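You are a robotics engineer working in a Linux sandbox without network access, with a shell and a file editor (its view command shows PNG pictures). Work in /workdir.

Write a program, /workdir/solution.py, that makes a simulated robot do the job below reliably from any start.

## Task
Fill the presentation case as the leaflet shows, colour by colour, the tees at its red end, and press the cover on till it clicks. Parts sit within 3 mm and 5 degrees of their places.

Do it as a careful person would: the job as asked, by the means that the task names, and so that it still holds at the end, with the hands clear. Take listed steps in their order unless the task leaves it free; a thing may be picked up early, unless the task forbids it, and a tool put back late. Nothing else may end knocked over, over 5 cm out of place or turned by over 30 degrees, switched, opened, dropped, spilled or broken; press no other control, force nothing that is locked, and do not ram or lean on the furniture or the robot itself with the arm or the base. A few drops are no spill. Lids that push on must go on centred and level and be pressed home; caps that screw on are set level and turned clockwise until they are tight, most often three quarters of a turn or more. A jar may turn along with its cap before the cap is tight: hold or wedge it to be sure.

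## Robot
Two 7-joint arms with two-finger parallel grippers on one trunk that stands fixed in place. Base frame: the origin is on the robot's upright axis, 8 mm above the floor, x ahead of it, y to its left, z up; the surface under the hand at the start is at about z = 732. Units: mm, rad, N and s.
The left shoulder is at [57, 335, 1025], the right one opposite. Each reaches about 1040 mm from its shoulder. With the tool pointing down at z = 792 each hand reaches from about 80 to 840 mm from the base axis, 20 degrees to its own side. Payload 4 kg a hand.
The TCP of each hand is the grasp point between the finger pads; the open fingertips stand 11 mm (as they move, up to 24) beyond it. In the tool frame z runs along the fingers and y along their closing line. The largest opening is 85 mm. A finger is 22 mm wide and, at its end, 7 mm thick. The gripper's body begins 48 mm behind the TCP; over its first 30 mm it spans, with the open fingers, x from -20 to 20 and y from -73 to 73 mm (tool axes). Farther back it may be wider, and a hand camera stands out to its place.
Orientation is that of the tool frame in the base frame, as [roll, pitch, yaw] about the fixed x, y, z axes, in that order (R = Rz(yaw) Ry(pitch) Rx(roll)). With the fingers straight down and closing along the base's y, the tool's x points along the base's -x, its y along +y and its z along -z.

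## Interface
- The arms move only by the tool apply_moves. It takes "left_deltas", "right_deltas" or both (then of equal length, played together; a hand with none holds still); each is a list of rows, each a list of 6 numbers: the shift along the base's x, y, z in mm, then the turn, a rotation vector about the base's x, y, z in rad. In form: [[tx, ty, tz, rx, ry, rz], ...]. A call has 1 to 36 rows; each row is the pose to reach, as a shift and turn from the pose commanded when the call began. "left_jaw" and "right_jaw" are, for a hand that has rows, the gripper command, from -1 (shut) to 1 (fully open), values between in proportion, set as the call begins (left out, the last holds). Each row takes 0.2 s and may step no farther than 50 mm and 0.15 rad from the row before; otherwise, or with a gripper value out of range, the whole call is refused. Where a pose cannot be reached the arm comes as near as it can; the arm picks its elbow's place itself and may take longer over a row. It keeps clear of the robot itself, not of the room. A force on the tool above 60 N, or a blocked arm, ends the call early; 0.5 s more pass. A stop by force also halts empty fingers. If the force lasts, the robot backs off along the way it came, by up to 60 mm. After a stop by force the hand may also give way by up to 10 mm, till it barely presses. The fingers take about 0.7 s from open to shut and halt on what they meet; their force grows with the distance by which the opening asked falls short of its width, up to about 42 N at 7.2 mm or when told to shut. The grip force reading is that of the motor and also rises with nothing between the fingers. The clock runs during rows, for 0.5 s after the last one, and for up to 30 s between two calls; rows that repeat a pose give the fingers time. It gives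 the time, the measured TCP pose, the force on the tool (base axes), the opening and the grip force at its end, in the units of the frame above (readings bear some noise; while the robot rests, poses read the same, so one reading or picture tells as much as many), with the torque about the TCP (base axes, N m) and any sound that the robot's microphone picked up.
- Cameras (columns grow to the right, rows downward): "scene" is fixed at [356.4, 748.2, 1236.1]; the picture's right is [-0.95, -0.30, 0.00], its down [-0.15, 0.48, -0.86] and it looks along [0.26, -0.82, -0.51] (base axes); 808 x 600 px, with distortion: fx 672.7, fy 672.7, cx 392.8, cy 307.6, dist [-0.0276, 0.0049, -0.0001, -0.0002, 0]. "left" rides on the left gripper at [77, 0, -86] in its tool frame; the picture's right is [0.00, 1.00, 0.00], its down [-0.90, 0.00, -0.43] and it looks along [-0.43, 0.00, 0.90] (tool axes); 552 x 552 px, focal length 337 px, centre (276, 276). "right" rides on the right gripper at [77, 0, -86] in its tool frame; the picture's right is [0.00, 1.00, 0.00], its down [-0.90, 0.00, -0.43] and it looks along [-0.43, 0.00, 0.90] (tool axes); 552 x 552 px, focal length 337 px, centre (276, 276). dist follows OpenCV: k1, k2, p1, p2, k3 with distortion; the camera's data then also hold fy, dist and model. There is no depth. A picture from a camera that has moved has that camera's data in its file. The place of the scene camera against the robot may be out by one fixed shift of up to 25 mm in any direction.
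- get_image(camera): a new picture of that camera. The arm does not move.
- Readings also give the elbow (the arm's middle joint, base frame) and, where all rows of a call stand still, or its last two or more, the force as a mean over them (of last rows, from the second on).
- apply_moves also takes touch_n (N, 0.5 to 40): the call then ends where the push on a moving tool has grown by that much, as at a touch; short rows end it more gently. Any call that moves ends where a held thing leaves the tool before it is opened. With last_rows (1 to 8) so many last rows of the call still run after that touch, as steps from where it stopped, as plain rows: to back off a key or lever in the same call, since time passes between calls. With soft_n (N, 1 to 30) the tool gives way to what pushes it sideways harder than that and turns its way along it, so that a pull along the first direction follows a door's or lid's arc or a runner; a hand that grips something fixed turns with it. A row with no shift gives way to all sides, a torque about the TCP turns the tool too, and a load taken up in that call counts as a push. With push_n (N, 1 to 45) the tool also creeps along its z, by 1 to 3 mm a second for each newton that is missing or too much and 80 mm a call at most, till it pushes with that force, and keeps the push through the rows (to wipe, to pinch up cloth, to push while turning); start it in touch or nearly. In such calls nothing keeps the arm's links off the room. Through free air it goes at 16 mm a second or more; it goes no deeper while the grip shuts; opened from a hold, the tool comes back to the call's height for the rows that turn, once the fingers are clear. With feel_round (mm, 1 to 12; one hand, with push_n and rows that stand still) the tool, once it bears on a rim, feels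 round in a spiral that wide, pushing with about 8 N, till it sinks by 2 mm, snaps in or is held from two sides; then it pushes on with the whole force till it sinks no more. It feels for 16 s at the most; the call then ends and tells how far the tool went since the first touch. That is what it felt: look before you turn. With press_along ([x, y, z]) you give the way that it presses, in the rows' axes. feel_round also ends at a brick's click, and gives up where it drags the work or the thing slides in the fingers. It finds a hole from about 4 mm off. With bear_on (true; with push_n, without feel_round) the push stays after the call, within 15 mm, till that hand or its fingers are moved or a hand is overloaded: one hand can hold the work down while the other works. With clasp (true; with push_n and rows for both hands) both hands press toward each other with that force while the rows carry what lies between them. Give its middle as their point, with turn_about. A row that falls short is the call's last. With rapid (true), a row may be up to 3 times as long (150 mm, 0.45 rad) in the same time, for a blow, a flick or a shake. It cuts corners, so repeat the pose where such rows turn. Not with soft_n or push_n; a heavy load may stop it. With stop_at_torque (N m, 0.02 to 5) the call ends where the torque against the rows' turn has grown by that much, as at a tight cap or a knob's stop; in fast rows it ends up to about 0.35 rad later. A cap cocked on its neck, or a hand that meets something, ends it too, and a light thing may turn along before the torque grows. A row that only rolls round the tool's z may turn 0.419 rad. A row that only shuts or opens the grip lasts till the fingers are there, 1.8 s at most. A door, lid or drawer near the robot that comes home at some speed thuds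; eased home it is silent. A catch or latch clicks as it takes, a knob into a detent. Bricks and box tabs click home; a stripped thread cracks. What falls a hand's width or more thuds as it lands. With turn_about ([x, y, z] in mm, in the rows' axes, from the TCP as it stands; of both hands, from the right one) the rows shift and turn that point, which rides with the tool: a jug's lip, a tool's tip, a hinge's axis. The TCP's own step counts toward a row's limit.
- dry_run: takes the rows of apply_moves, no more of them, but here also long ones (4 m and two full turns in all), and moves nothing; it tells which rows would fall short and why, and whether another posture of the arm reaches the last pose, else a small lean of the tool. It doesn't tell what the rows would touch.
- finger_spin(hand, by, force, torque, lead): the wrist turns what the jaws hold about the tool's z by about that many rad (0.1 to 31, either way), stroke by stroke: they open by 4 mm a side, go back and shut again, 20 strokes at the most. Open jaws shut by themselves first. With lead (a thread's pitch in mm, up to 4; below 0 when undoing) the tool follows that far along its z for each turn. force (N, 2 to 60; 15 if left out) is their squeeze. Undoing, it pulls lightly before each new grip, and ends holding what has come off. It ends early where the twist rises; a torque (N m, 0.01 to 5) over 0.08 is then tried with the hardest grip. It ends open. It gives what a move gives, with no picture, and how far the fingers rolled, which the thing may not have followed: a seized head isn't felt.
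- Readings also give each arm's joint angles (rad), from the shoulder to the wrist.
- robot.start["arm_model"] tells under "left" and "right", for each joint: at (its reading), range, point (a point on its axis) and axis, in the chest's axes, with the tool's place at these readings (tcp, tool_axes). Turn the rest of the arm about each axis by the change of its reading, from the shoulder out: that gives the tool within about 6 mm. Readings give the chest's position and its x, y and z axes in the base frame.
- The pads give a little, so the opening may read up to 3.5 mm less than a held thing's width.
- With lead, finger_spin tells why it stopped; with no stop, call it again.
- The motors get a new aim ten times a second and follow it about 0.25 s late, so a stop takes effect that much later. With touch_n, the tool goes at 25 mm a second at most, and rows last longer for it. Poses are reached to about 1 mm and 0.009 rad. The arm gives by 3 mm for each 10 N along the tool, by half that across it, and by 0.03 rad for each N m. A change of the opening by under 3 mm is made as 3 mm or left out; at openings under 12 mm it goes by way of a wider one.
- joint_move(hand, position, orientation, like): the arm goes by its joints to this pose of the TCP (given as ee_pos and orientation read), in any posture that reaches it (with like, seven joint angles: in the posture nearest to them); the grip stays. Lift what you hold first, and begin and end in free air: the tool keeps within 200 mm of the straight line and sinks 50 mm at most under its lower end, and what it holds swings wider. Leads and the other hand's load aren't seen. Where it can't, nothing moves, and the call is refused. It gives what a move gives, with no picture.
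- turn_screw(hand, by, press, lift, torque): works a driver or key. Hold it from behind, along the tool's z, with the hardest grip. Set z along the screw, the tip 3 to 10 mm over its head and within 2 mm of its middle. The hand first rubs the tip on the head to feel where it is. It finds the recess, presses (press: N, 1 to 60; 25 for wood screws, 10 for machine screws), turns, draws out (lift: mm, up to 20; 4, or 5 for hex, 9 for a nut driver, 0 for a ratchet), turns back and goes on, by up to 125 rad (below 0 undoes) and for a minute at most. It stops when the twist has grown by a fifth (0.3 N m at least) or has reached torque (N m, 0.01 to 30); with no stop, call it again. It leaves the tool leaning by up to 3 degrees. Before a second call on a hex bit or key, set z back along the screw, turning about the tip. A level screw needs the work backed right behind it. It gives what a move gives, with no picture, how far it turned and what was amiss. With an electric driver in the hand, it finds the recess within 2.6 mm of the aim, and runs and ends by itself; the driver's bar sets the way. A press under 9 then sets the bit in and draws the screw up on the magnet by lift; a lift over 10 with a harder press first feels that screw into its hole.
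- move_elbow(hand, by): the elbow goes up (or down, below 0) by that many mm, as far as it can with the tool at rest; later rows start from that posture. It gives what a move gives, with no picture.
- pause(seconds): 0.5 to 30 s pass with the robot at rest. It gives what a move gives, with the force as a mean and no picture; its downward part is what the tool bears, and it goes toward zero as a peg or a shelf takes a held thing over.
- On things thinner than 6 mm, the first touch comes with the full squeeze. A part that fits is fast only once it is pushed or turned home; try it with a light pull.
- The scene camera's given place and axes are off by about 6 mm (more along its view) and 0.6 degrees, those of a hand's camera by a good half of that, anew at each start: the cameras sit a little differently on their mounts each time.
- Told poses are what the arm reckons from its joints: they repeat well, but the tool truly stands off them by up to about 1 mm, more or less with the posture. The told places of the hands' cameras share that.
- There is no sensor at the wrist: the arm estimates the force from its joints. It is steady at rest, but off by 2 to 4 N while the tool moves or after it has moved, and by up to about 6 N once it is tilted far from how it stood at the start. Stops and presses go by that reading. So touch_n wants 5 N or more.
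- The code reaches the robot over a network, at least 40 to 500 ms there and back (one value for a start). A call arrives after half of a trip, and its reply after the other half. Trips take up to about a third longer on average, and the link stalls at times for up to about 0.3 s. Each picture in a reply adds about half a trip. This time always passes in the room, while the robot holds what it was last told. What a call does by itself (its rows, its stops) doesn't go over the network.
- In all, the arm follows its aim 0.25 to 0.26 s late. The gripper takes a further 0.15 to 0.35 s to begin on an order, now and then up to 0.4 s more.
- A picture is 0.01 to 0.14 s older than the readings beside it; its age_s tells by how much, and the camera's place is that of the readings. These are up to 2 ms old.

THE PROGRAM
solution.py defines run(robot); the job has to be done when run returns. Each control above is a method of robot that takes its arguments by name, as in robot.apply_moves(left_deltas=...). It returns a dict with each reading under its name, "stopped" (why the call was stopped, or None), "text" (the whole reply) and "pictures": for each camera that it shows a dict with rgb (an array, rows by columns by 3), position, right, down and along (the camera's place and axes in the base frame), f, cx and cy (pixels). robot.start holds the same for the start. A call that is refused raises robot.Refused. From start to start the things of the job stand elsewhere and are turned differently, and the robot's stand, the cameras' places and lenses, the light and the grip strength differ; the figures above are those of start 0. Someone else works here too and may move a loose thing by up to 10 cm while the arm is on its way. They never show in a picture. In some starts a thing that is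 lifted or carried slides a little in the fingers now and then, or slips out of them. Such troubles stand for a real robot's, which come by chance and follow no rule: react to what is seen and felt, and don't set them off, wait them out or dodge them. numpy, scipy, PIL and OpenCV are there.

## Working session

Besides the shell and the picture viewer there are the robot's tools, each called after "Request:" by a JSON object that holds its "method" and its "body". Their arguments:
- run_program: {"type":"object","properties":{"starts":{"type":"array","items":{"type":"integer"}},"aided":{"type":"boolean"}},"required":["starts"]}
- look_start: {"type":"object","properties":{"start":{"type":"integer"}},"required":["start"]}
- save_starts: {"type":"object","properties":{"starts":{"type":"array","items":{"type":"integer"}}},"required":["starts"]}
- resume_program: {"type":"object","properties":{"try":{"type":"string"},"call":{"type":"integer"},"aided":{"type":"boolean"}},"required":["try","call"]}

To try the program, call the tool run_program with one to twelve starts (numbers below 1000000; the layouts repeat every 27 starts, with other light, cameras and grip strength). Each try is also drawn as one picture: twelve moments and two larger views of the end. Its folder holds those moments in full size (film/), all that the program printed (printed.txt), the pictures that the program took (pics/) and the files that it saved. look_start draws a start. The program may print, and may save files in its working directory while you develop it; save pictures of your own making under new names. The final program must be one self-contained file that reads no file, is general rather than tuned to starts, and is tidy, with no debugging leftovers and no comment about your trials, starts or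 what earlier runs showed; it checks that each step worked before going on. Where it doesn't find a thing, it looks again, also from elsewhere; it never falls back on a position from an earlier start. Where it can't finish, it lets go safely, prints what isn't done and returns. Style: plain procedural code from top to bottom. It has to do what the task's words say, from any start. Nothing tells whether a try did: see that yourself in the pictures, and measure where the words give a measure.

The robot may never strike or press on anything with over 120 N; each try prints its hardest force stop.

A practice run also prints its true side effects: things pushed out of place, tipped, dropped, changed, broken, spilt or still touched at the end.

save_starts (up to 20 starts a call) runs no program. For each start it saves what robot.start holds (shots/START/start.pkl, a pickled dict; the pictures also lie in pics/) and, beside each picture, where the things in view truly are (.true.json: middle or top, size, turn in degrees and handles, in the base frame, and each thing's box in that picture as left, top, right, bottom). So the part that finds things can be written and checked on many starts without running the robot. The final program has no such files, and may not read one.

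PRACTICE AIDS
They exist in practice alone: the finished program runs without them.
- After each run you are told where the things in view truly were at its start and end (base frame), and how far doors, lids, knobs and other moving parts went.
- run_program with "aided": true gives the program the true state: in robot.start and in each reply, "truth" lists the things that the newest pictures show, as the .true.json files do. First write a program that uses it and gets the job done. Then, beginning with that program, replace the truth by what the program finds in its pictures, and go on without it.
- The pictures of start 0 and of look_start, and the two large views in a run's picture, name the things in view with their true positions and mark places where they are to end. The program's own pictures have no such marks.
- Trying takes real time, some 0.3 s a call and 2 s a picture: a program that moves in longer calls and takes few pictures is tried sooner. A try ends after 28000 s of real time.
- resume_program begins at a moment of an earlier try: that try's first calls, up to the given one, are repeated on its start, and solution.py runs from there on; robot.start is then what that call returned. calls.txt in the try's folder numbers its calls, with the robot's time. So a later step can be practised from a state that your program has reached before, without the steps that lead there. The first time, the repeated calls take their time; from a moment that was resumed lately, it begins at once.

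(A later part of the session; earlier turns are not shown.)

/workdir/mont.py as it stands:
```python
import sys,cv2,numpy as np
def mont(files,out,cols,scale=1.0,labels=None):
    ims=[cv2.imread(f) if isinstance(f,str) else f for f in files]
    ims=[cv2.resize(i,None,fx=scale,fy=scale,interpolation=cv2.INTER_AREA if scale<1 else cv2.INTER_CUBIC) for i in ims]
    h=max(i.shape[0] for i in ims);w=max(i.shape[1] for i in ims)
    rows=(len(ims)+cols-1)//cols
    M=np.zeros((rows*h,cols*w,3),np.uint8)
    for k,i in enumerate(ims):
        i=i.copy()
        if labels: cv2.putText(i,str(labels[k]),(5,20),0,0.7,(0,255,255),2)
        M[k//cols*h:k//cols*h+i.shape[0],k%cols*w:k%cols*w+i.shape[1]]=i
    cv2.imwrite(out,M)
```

```bash
cd /workdir; cat > lib0.py <<'E'
import numpy as np, pickle, json
from scipy.spatial.transform import Rotation as Rot
S={}
def down(yaw=0.0,pitch=0.0):
    return (Rot.from_euler('z',yaw)*Rot.from_euler('y',-pitch)).as_matrix()@np.diag([-1.,1,-1])
def pose(h):
    r=S['r']; return np.array(r[h+'_ee_pos'],float),Rot.from_euler('xyz',r[h+'_orientation']).as_matrix()
def go(robot,h,p,R=None,jaw=None,step=40,hold=1,**kw):
    p0,R0=pose(h)
    if R is None: R=R0
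    d=np.array(p,float)-p0; w=Rot.from_matrix(R@R0.T).as_rotvec()
    n=int(max(1,np.ceil(np.linalg.norm(d)/step),np.ceil(np.linalg.norm(w)/0.13)))
    rows=[list(np.r_[d,w]*(k+1)/n) for k in range(n)]
    rows+=[rows[-1]]*hold
    a={h+'_deltas':[[float(x) for x in r] for r in rows]}
    if jaw is not None: a[h+'_jaw']=jaw
    r=robot.apply_moves(**a,**kw); S['r']=r
    return r
def shot(robot,h,name):
    r=robot.get_image(camera=h)
    pickle.dump(r,open(name+'.pkl','wb'))
    return r
E
cat lib0.py > solution.py; cat >> solution.py <<'E'
def run(robot):
    S['r']=robot.start
    print([m for m in dir(robot) if not m.startswith('_')])
    T={t['name']:t for t in robot.start['truth']}
    print(robot.start['truth'])
    r=go(robot,'left',[760,110,990],down(0,0.6)); print(r['text'],r.keys(),r['pictures'].keys())
    r=shot(robot,'left','leaf0'); print(r['text'],r.keys())
    for k,(y,z,x) in enumerate([(180,960,800),(40,960,800),(180,880,770),(40,880,770)]):
        r=go(robot,'left',[x,y,z],down(0,0.6)); print(r['stopped'],r['left_ee_pos'])
        shot(robot,'left',f'leaf{k+1}')
    go(robot,'left',[600,240,950],down(0,0))
    go(robot,'left',[560,278,860],down(0,-0.44)); shot(robot,'left','ins0')
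    go(robot,'left',[540,215,810],down(0,-0.3)); shot(robot,'left','ins1')
    go(robot,'left',[480,215,810],down(0,0.4)); shot(robot,'left','ins2')
    go(robot,'left',[500,300,1000],down(0,0))
    go(robot,'right',[550,-27,880],down(0,-0.44)); shot(robot,'right','case0')
    go(robot,'right',[450,-60,810],down(0,0.4)); shot(robot,'right','case1')
    go(robot,'right',[600,-150,900],down(0,0))
    go(robot,'right',[690,-195,825],down(0,-0.3)); shot(robot,'right','tee0')
    go(robot,'right',[675,-195,775],down(0,0)); shot(robot,'right','tee1')
    go(robot,'right',[690,-170,850],down(0,0.3))
    go(robot,'right',[720,-170,815],down(0,0.6)); shot(robot,'right','tee2')
    go(robot,'right',[600,-250,950],down(0,0))
    go(robot,'right',[540,-330,930],down(0,-0.44)); shot(robot,'right','cov0')
    go(robot,'right',[420,-330,860],down(0,0.4)); shot(robot,'right','cov1')
E
```

```text
(no output)
```

Request:
{"method": "run_program", "body": {"starts": [0], "aided": true}}

```text
start 0: the program ran to its end; ended at 41 s after 35 calls; force stops 0; side effects: none; picture: runs/003_start0/film.png
truly, at the start (base frame, mm): presentation case middle [502.0, -27.0, 747.0], turned -76.0 degrees; green insert middle [507.0, 278.0, 752.0], turned -84.0 degrees; white lake ball middle [734.0, 282.0, 759.0], turned 87.0 degrees; yellow lake ball middle [657.0, 328.0, 759.0], turned 86.0 degrees; white lake ball middle [689.0, 205.0, 759.0], turned 87.0 degrees; orange lake ball middle [673.0, 266.0, 759.0], turned 87.0 degrees; pink lake ball middle [750.0, 220.0, 759.0], turned 84.0 degrees; orange lake ball middle [718.0, 344.0, 759.0], turned 89.0 degrees; pitch mark repairer middle [739.0, -124.0, 762.0], turned -78.0 degrees; red castle tee middle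 [672.0, -226.0, 738.0], turned 151.0 degrees; blue castle tee middle [679.0, -167.0, 738.0], turned -112.0 degrees; yellow castle tee middle [775.0, -292.0, 760.0], turned -78.0 degrees; pink castle tee middle [758.0, -209.0, 763.0], turned -78.0 degrees; clear cover middle [497.0, -330.0, 776.0], turned -121.0 degrees; ball rest middle [703.0, 274.0, 737.0], turned -76.0 degrees
truly, at the end (base frame, mm): presentation case middle [502.0, -27.0, 747.0], turned -76.0 degrees; green insert middle [507.0, 278.0, 752.0], turned -84.0 degrees; white lake ball middle [734.0, 282.0, 759.0], turned 87.0 degrees; yellow lake ball middle [657.0, 328.0, 759.0], turned 86.0 degrees; white lake ball middle [689.0, 205.0, 759.0], turned 87.0 degrees; orange lake ball middle [673.0, 266.0, 759.0], turned 87.0 degrees; pink lake ball middle [750.0, 220.0, 759.0], turned 84.0 degrees; orange lake ball middle [718.0, 344.0, 759.0], turned 89.0 degrees; pitch mark repairer middle [739.0, -124.0, 762.0], turned -78.0 degrees; red castle tee middle [672.0, -226.0, 738.0], turned 151.0 degrees; blue castle tee middle [679.0, -167.0, 738.0], turned -112.0 degrees; yellow castle tee middle [775.0, -292.0, 760.0], turned -78.0 degrees; pink castle tee middle [758.0, -209.0, 763.0], turned -78.0 degrees; clear cover middle [497.0, -330.0, 776.0], turned -121.0 degrees; ball rest middle [703.0, 274.0, 737.0], turned -76.0 degrees; tee block middle [757.0, -209.0, 744.0], turned -78.0 degrees
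.0, 'tilt': 31, 'foot_top_z': [729.0, 790.0]}, {'name': 'pitch mark repairer', 'centre': [739.0, -124.0, 762.0], 'size': [7.0, 21.0, 52.0], 'yaw': -78.0, 'tilt': 0, 'foot_top_z': [736.0, 788.0]}, {'name': 'red castle tee', 'centre': [672.0, -226.0, 738.0], 'size': [12.0, 11.0, 37.0], 'yaw': 151.0, 'tilt': 90, 'foot_top_z': [732.0, 743.0]}, {'name': 'blue castle tee', 'centre': [679.0, -167.0, 738.0], 'size': [12.0, 11.0, 42.0], 'yaw': -112.0, 'tilt': 90, 'foot_top_z': [732.0, 743.0]}, {'name': 'yellow castle tee', 'centre': [775.0, -292.0, 760.0], 'size': [12.0, 11.0, 48.0], 'yaw': -78.0, 'tilt': 0, 'foot_top_z': [736.0, 784.0]}, {'name': 'pink castle tee', 'centre': [758.0, -209.0, 763.0], 'size': [12.0, 11.0, 54.0], 'yaw': -78.0, 'tilt': 0, 'foot_top_z': [736.0, 790.0]}, {'name': 'clear cover', 'centre': [497.0, -330.0, 776.0], 'size': [231.0, 131.0, 88.0], 'yaw': -121.0, 'tilt': 0, 'foot_top_z': [732.0, 820.0]}, {'name': 'ball rest', 'centre': [703.0, 274.0, 737.0], 'size': [187.0, 111.0, 10.0], 'yaw': -76.0, 'tilt': 0, 'foot_top_z': [732.0, 742.0]}]
t: 2.4
left_ee_pos: [760.3, 110.2, 990.3]
left_orientation: [-3.141, 0.6, 3.14]
left_contact_force: [-0.6, -0.1, -0.8]
left_wrist_torque: [0.09, -0.04, -0.05]
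left_grip_width: 85.2
left_grip_force: 0.1
left_joint angles: [-0.012, 0.873, -0.915, 1.173, 1.175, 1.016, 2.128]
left_elbow: [379.1, 342.2, 1299.0]
right_ee_pos: [437.3, -142.1, 1056.3]
right_orientation: [-3.142, -0.002, 3.14]
right_contact_force: [-0.5, -0.2, -0.3]
right_wrist_torque: [0.01, -0.04, 0.15]
right_grip_width: 85.2
right_grip_force: 0.1
right_joint angles: [-0.014, 0.346, -0.672, 1.484, 0.216, 1.388, 2.473]
right_elbow: [199.0, -339.1, 1422.0]
left joints allow a turn about the tool's z of: [0.873, -6.283]
chest position: [-0.1, -0.0, 1025.0]
chest axes: [[1.0, -0.0001, 0.0], [0.0001, 1.0, 0.0], [0.0, 0.0, 1.0]] dict_keys(['stopped', 'text', 't', 'left_ee_pos', 'left_orientation', 'left_contact_force', 'left_wrist_torque', 'left_grip_width', 'left_grip_force', 'left_joint angles', 'left_elbow', 'right_ee_pos', 'right_orientation', 'right_contact_force', 'right_wrist_torque', 'right_grip_width', 'right_grip_force', 'right_joint angles', 'right_elbow', "left joints allow a turn about the tool's z of", 'chest position', 'chest axes', 'truth', 'pictures']) dict_keys([])
taken dict_keys(['stopped', 'text', 'taken', 'truth', 'pictures'])
None [799.2, 180.3, 959.1]
None [800.3, 39.3, 960.2]
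None [769.7, 180.5, 880.3]
None [770.2, 39.6, 880.0]
```

```bash
cd /workdir; ls runs/003_start0 runs/003_start0/pics runs/003_start0/film; head -c 300 runs/003_start0/printed.txt; cat runs/003_start0/calls.txt | cut -c1-200 | head; python3 -c "
from mont import *;import glob
f=sorted(glob.glob('runs/003_start0/pics/*.png'));print(f)
import pickle
def L(n): return list(pickle.load(open('runs/003_start0/'+n+'.pkl','rb'))['pictures'].values())[0]['rgb'][::-1,::-1,::-1].copy()
mont([L('leaf%d'%i) for i in range(1,5)],'tmp/a.jpg',2,1.8)
mont([L(n) for n in ['ins0','ins1','ins2','case0']],'tmp/b.jpg',2,1.7)
mont([L(n) for n in ['case1','tee0','tee1','tee2','cov0','cov1']],'tmp/c.jpg',3,1.2)
"
```

```text
runs/003_start0:
calls.txt
case0.pkl
case1.pkl
cov0.pkl
cov1.pkl
film
film.png
ins0.pkl
ins1.pkl
ins2.pkl
leaf0.pkl
leaf1.pkl
leaf2.pkl
leaf3.pkl
leaf4.pkl
pics
printed.txt
solution.py
tee0.pkl
tee1.pkl
tee2.pkl

runs/003_start0/film:
00_0s.png
01_6s.png
02_6s.png
03_12s.png
04_18s.png
05_18s.png
06_25s.png
07_25s.png
08_31s.png
09_37s.png
10_37s.png
11_41s.png

runs/003_start0/pics:
000_left.json
000_left.png
000_right.json
000_right.png
000_scene.json
000_scene.png
002_left.json
002_left.png
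004_left.json
004_left.png
007_left.json
007_left.png
009_left.json
009_left.png
011_left.json
011_left.png
015_left.json
015_left.png
017_left.json
017_left.png
020_left.json
020_left.png
023_right.json
023_right.png
026_right.json
026_right.png
029_right.json
029_right.png
032_right.json
032_right.png
035_right.json
035_right.png
039_right.json
039_right.png
041_right.json
041_right.png
['Refused', 'start']
[{'name': 'presentation case', 'centre': [502.0, -27.0, 747.0], 'size': [238.0, 137.0, 29.0], 'yaw': -76.0, 'tilt': 0, 'foot_top_z': [732.0, 761.0]}, {'name': 'green insert', 'centre': [507.0, 278.0, 752.0], 'size': [207.0, 106.0, 41.0], 'yaw': -84.0, 'tilt': 0, 'foot_top_z': [71 2.4 s apply_moves
2 2.5 s get_image
3 4.0 s apply_moves
4 4.0 s get_image
5 5.7 s apply_moves
6 5.8 s get_image
7 7.8 s apply_moves
8 7.9 s get_image
9 9.8 s apply_moves
10 9.8 s get_image
['runs/003_start0/pics/000_left.png', 'runs/003_start0/pics/000_right.png', 'runs/003_start0/pics/000_scene.png', 'runs/003_start0/pics/002_left.png', 'runs/003_start0/pics/004_left.png', 'runs/003_start0/pics/007_left.png', 'runs/003_start0/pics/009_left.png', 'runs/003_start0/pics/011_left.png', 'runs/003_start0/pics/015_left.png', 'runs/003_start0/pics/017_left.png', 'runs/003_start0/pics/020_left.png', 'runs/003_start0/pics/023_right.png', 'runs/003_start0/pics/026_right.png', 'runs/003_start0/pics/029_right.png', 'runs/003_start0/pics/032_right.png', 'runs/003_start0/pics/035_right.png', 'runs/003_start0/pics/039_right.png', 'runs/003_start0/pics/041_right.png']
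```

View /workdir/tmp/a.jpg

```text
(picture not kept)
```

View /workdir/tmp/b.jpg

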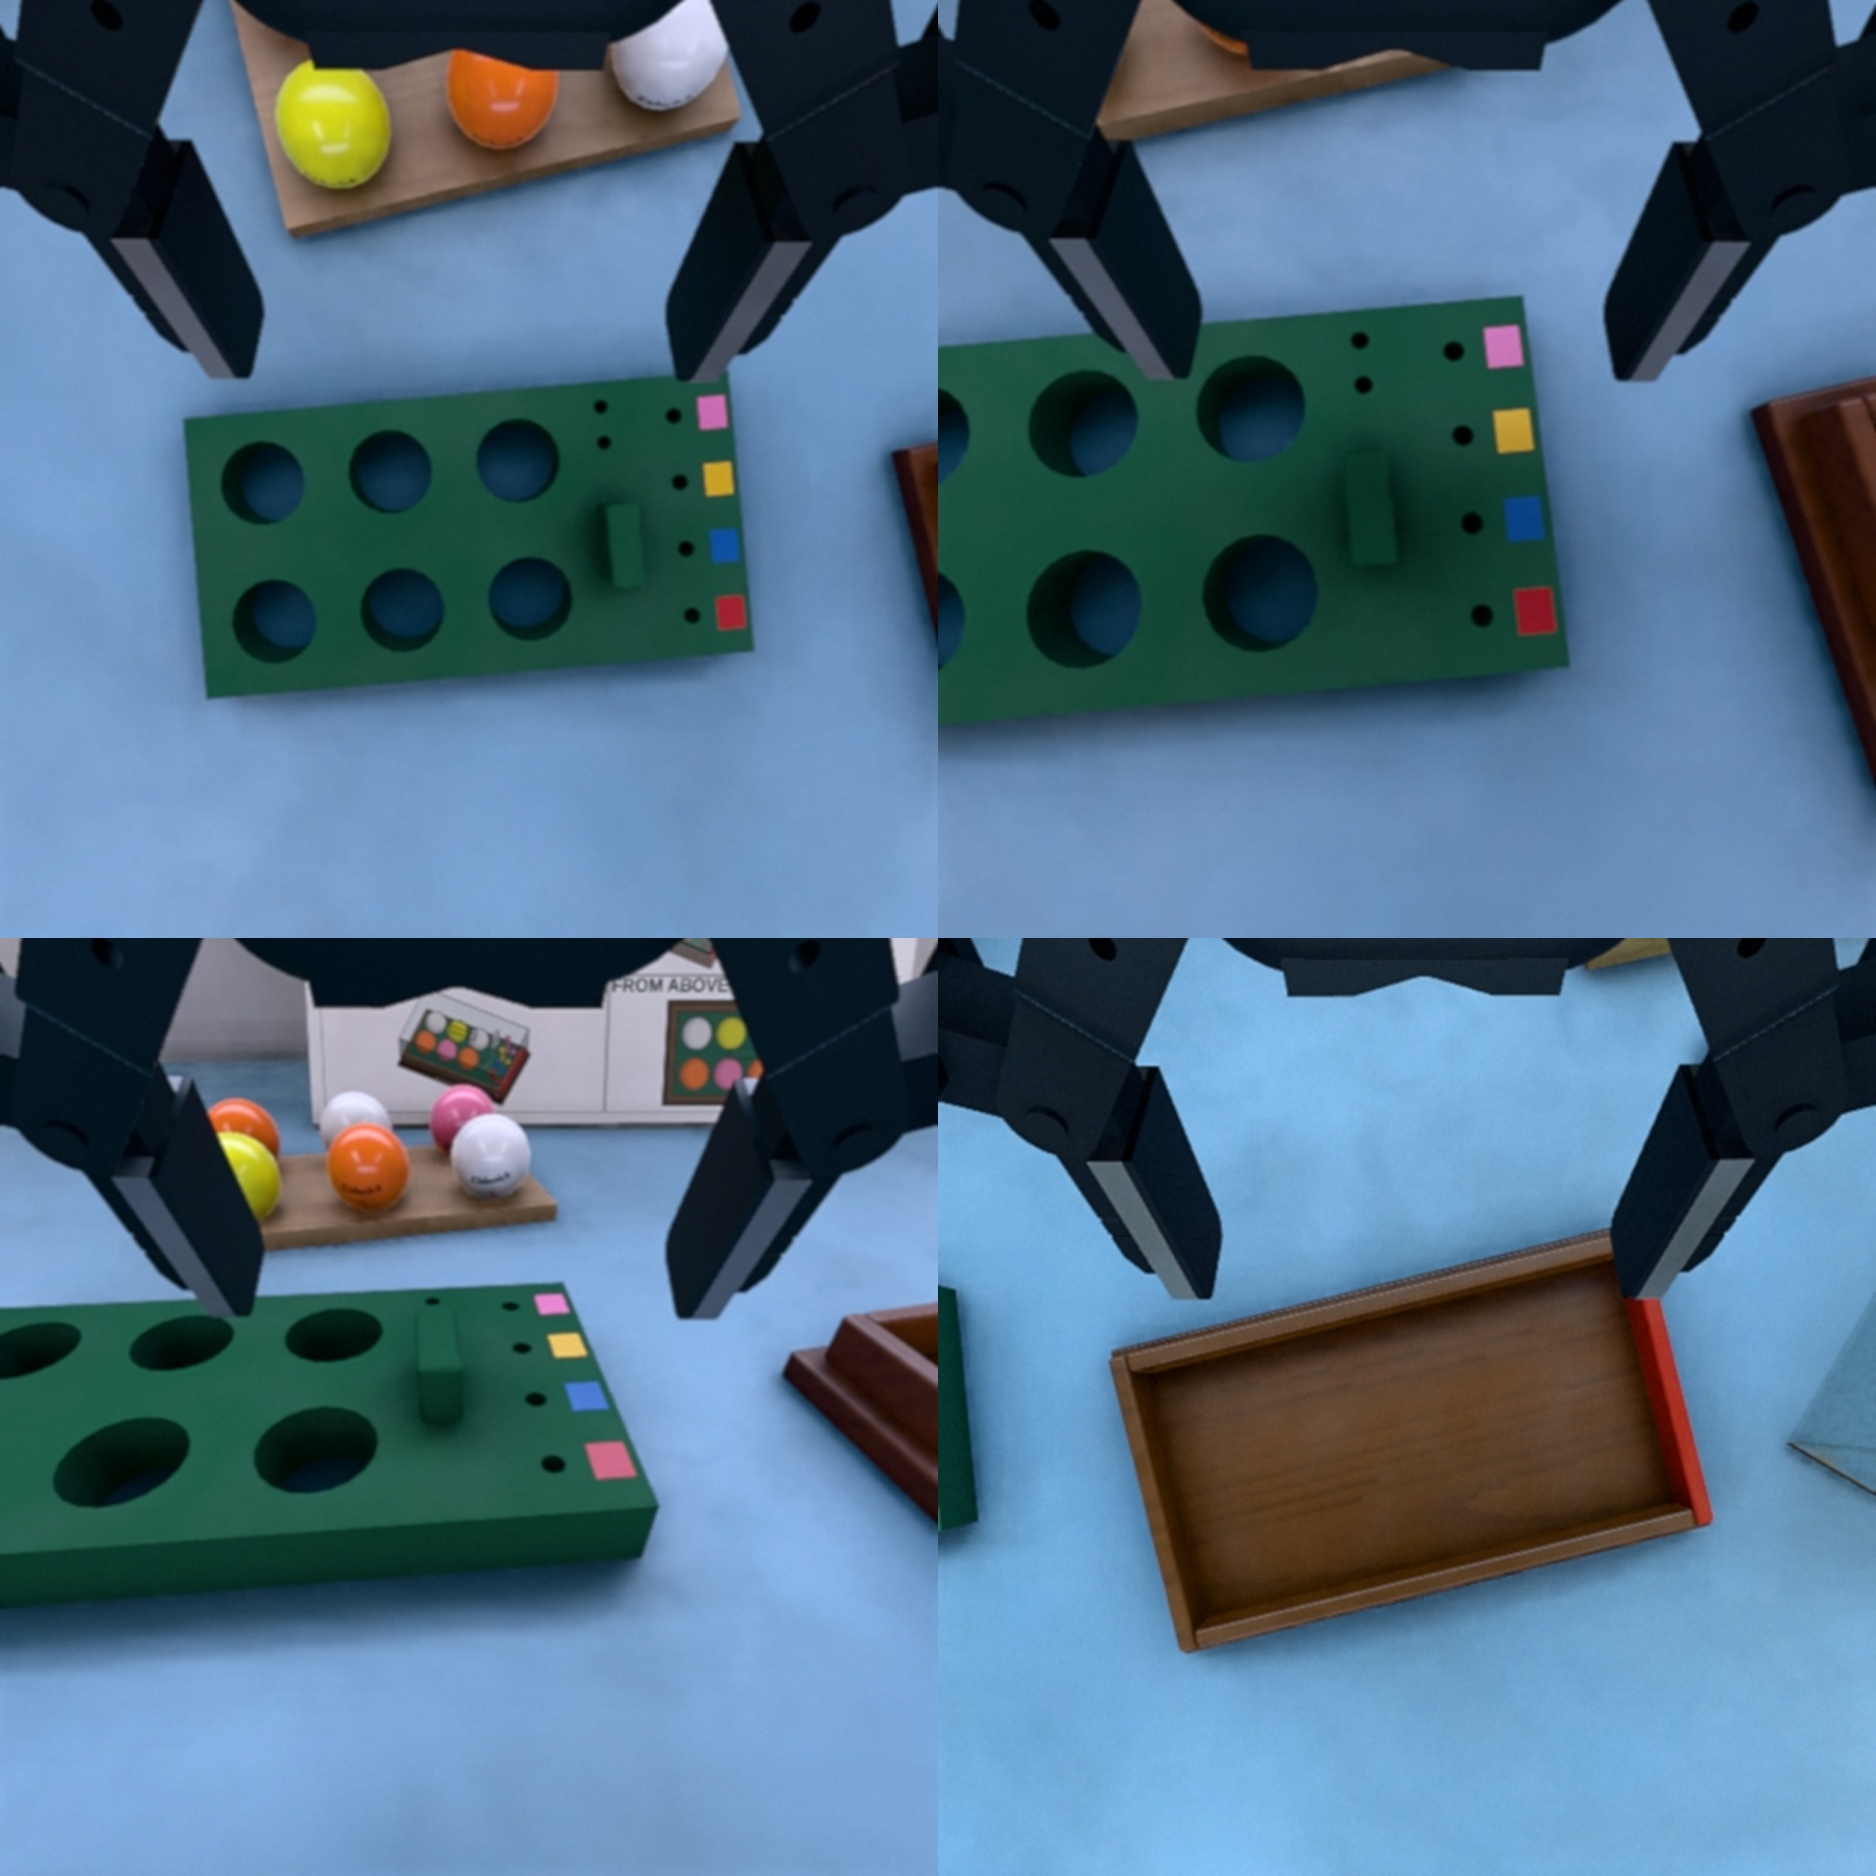

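View /workdir/tmp/c.jpg

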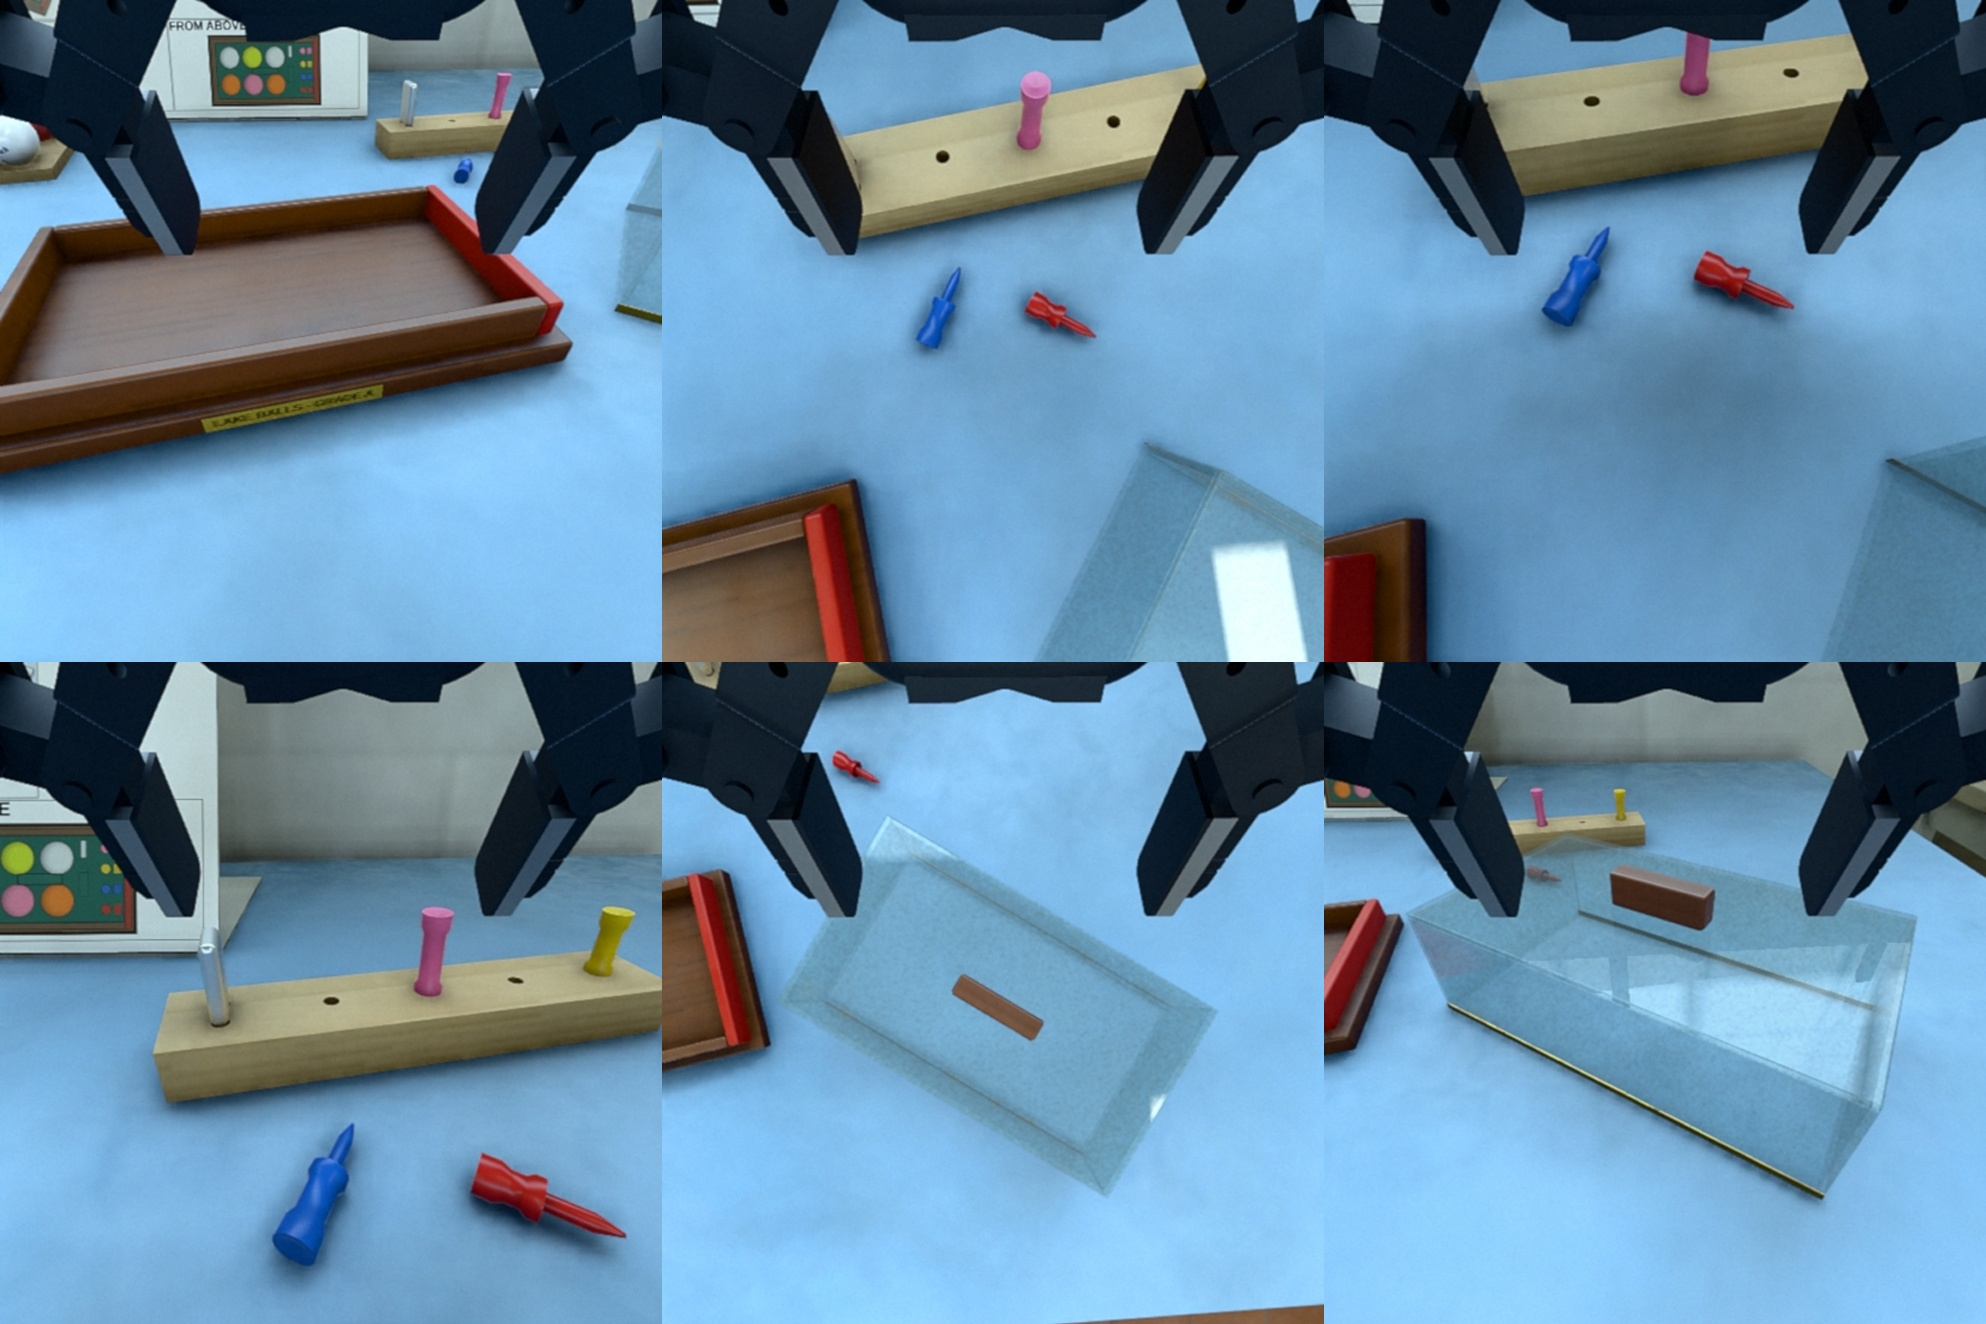

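View /workdir/runs/003_start0/film.png

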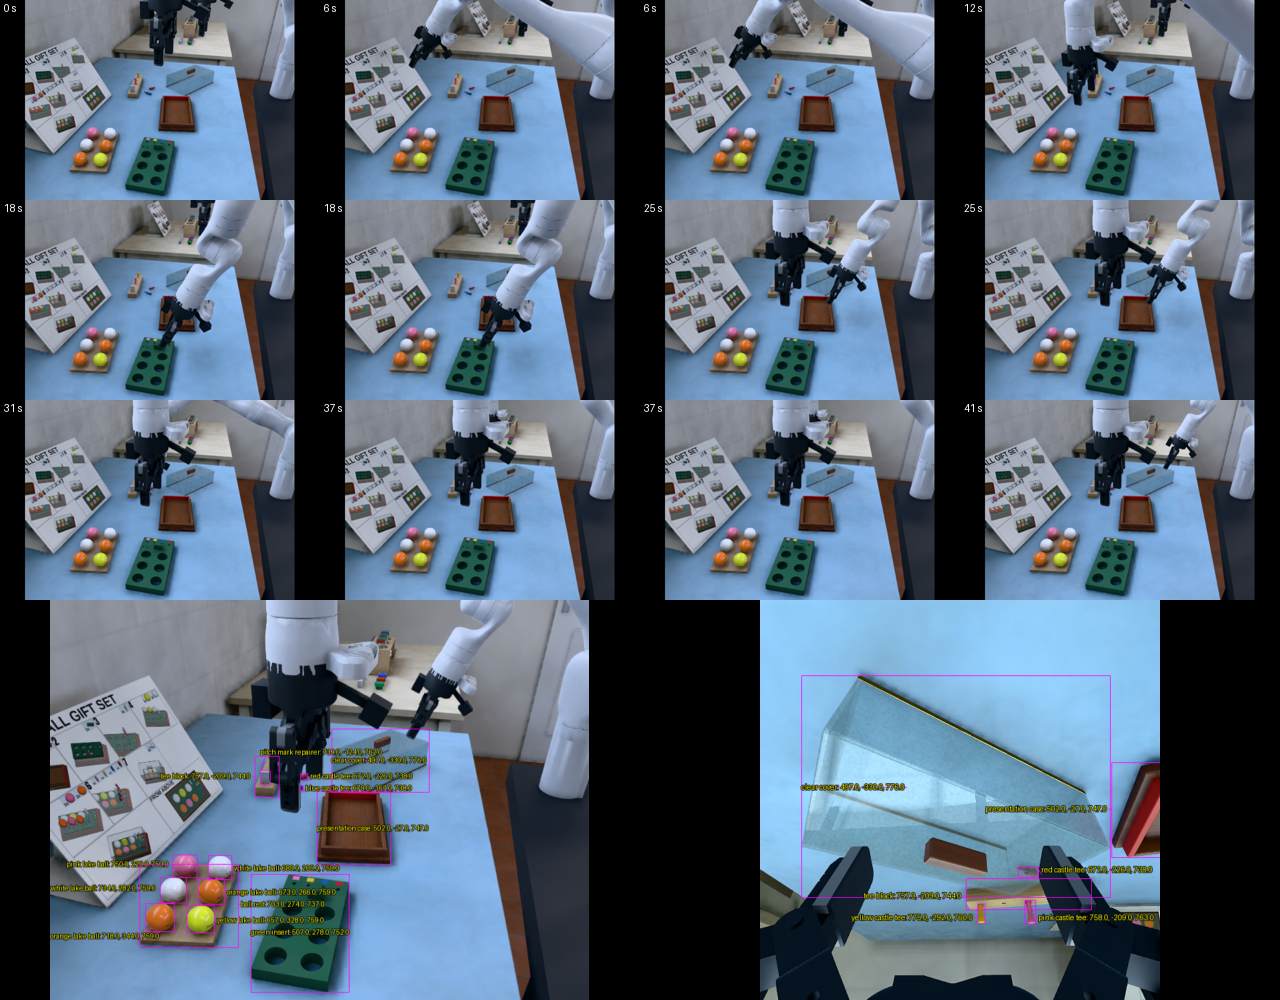

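```bash
cd /workdir; python3 -c "
import pickle,numpy as np
from scipy.spatial.transform import Rotation as Rot
np.set_printoptions(precision=2,suppress=True,linewidth=200)
for s in list(range(0,31,2))+[54]:
    d=pickle.load(open(f'shots/{s}/start.pkl','rb'))
    o=[]
    for h in ['left','right']:
        p=d['pictures'][h];R=Rot.from_euler('xyz',d[h+'_orientation']).as_matrix()
        o+=[p['f'],p.get('dist'),p['rgb'].shape[0],R.T@(p['position']-d[h+'_ee_pos']),np.round(d[h+'_ee_pos']),d[h+'_joint angles'][6]]
    print(s,*o)
from mont import *
r=list(range(1,13))
mont([f'shots/{s}/pics/000_{h}.png' for s in r for h in ['right','left']],'tmp/a.jpg',6,0.58,[s for s in r for h in 'ab'])
"
```

```text
0 336.8 None 552 [ 76.8   0.6 -85.5] [ 485.  246. 1078.] 2.436 336.8 None 552 [ 76.57   1.18 -87.65] [ 437. -142. 1056.] 2.473
2 336.8 None 552 [ 76.6    0.81 -85.7 ] [555. 361. 983.] -2.55 336.8 None 552 [ 76.3    0.89 -87.3 ] [ 447. -107. 1051.] 2.426
4 336.8 None 552 [ 76.4    0.42 -85.5 ] [ 505.  200. 1029.] 2.538 336.8 None 552 [ 76.4    0.72 -87.7 ] [ 492. -230. 1009.] 2.564
6 336.8 None 552 [ 76.5    0.57 -85.8 ] [ 492.  230. 1033.] 2.608 336.8 None 552 [ 76.5    1.19 -87.7 ] [ 416. -642. 1004.] -2.334
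8 336.8 None 552 [ 76.5   0.4 -85.7] [ 318.  564. 1074.] -2.386 336.8 None 552 [ 76.38   0.91 -87.55] [ 475. -264. 1034.] 2.477
10 336.8 None 552 [ 76.2    0.78 -85.2 ] [ 477.  259. 1022.] 2.644 336.8 None 552 [ 76.3    0.97 -87.7 ] [ 511. -184.  976.] 2.456
12 336.8 None 552 [ 76.53   0.56 -85.65] [547. 307. 991.] 2.693 336.8 None 552 [ 76.33   0.82 -87.75] [ 495. -226. 1009.] 2.393
14 336.8 None 552 [ 76.53   0.32 -85.65] [506. 201. 991.] 2.559 336.8 None 552 [ 76.32   0.76 -87.45] [ 421. -183. 1077.] 2.491
16 336.8 None 552 [ 76.7    0.61 -85.5 ] [ 468.  276. 1020.] 2.89 336.8 None 552 [ 76.5    0.93 -87.6 ] [ 517. -166. 1016.] 2.532
18 336.8 None 552 [ 76.4   0.6 -85.6] [ 415.  644. 1046.] -2.26 336.8 None 552 [ 76.63   0.92 -87.65] [ 508. -193. 1030.] 2.564
20 336.8 None 552 [ 76.53   0.77 -85.55] [ 432.  157. 1088.] 2.55 336.8 None 552 [ 76.4    1.08 -87.6 ] [ 540. -318.  990.] 2.566
22 336.8 None 552 [ 76.6    0.48 -85.8 ] [ 511.  184. 1036.] 2.499 336.8 None 552 [ 76.6    0.82 -87.6 ] [ 507. -196. 1030.] 2.499
24 336.8 None 552 [ 76.3   0.4 -85.5] [ 410.  650. 1015.] -2.365 336.8 None 552 [ 76.32   0.97 -87.65] [ 424. -177. 1068.] 2.468
26 336.8 None 552 [ 76.61   0.39 -85.68] [ 509.  190. 1006.] 2.531 336.8 None 552 [ 75.43   1.12 -86.25] [ 468. -276. 1026.] 2.342
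28 336.8 None 552 [ 76.5    0.53 -85.6 ] [ 429.  164. 1070.] 2.599 336.8 None 552 [ 76.22   0.68 -87.75] [ 478. -259. 1022.] 2.45
30 336.8 None 552 [ 76.43   0.27 -85.55] [ 522.  152. 1025.] 2.534 336.8 None 552 [ 76.42   0.59 -87.45] [ 430. -166. 1088.] 2.531
54 336.8 None 552 [ 76.53   0.42 -85.85] [ 484.  248. 1048.] 2.569 336.8 None 552 [ 76.1    1.09 -87.7 ] [ 485. -245. 1059.] 2.449
```

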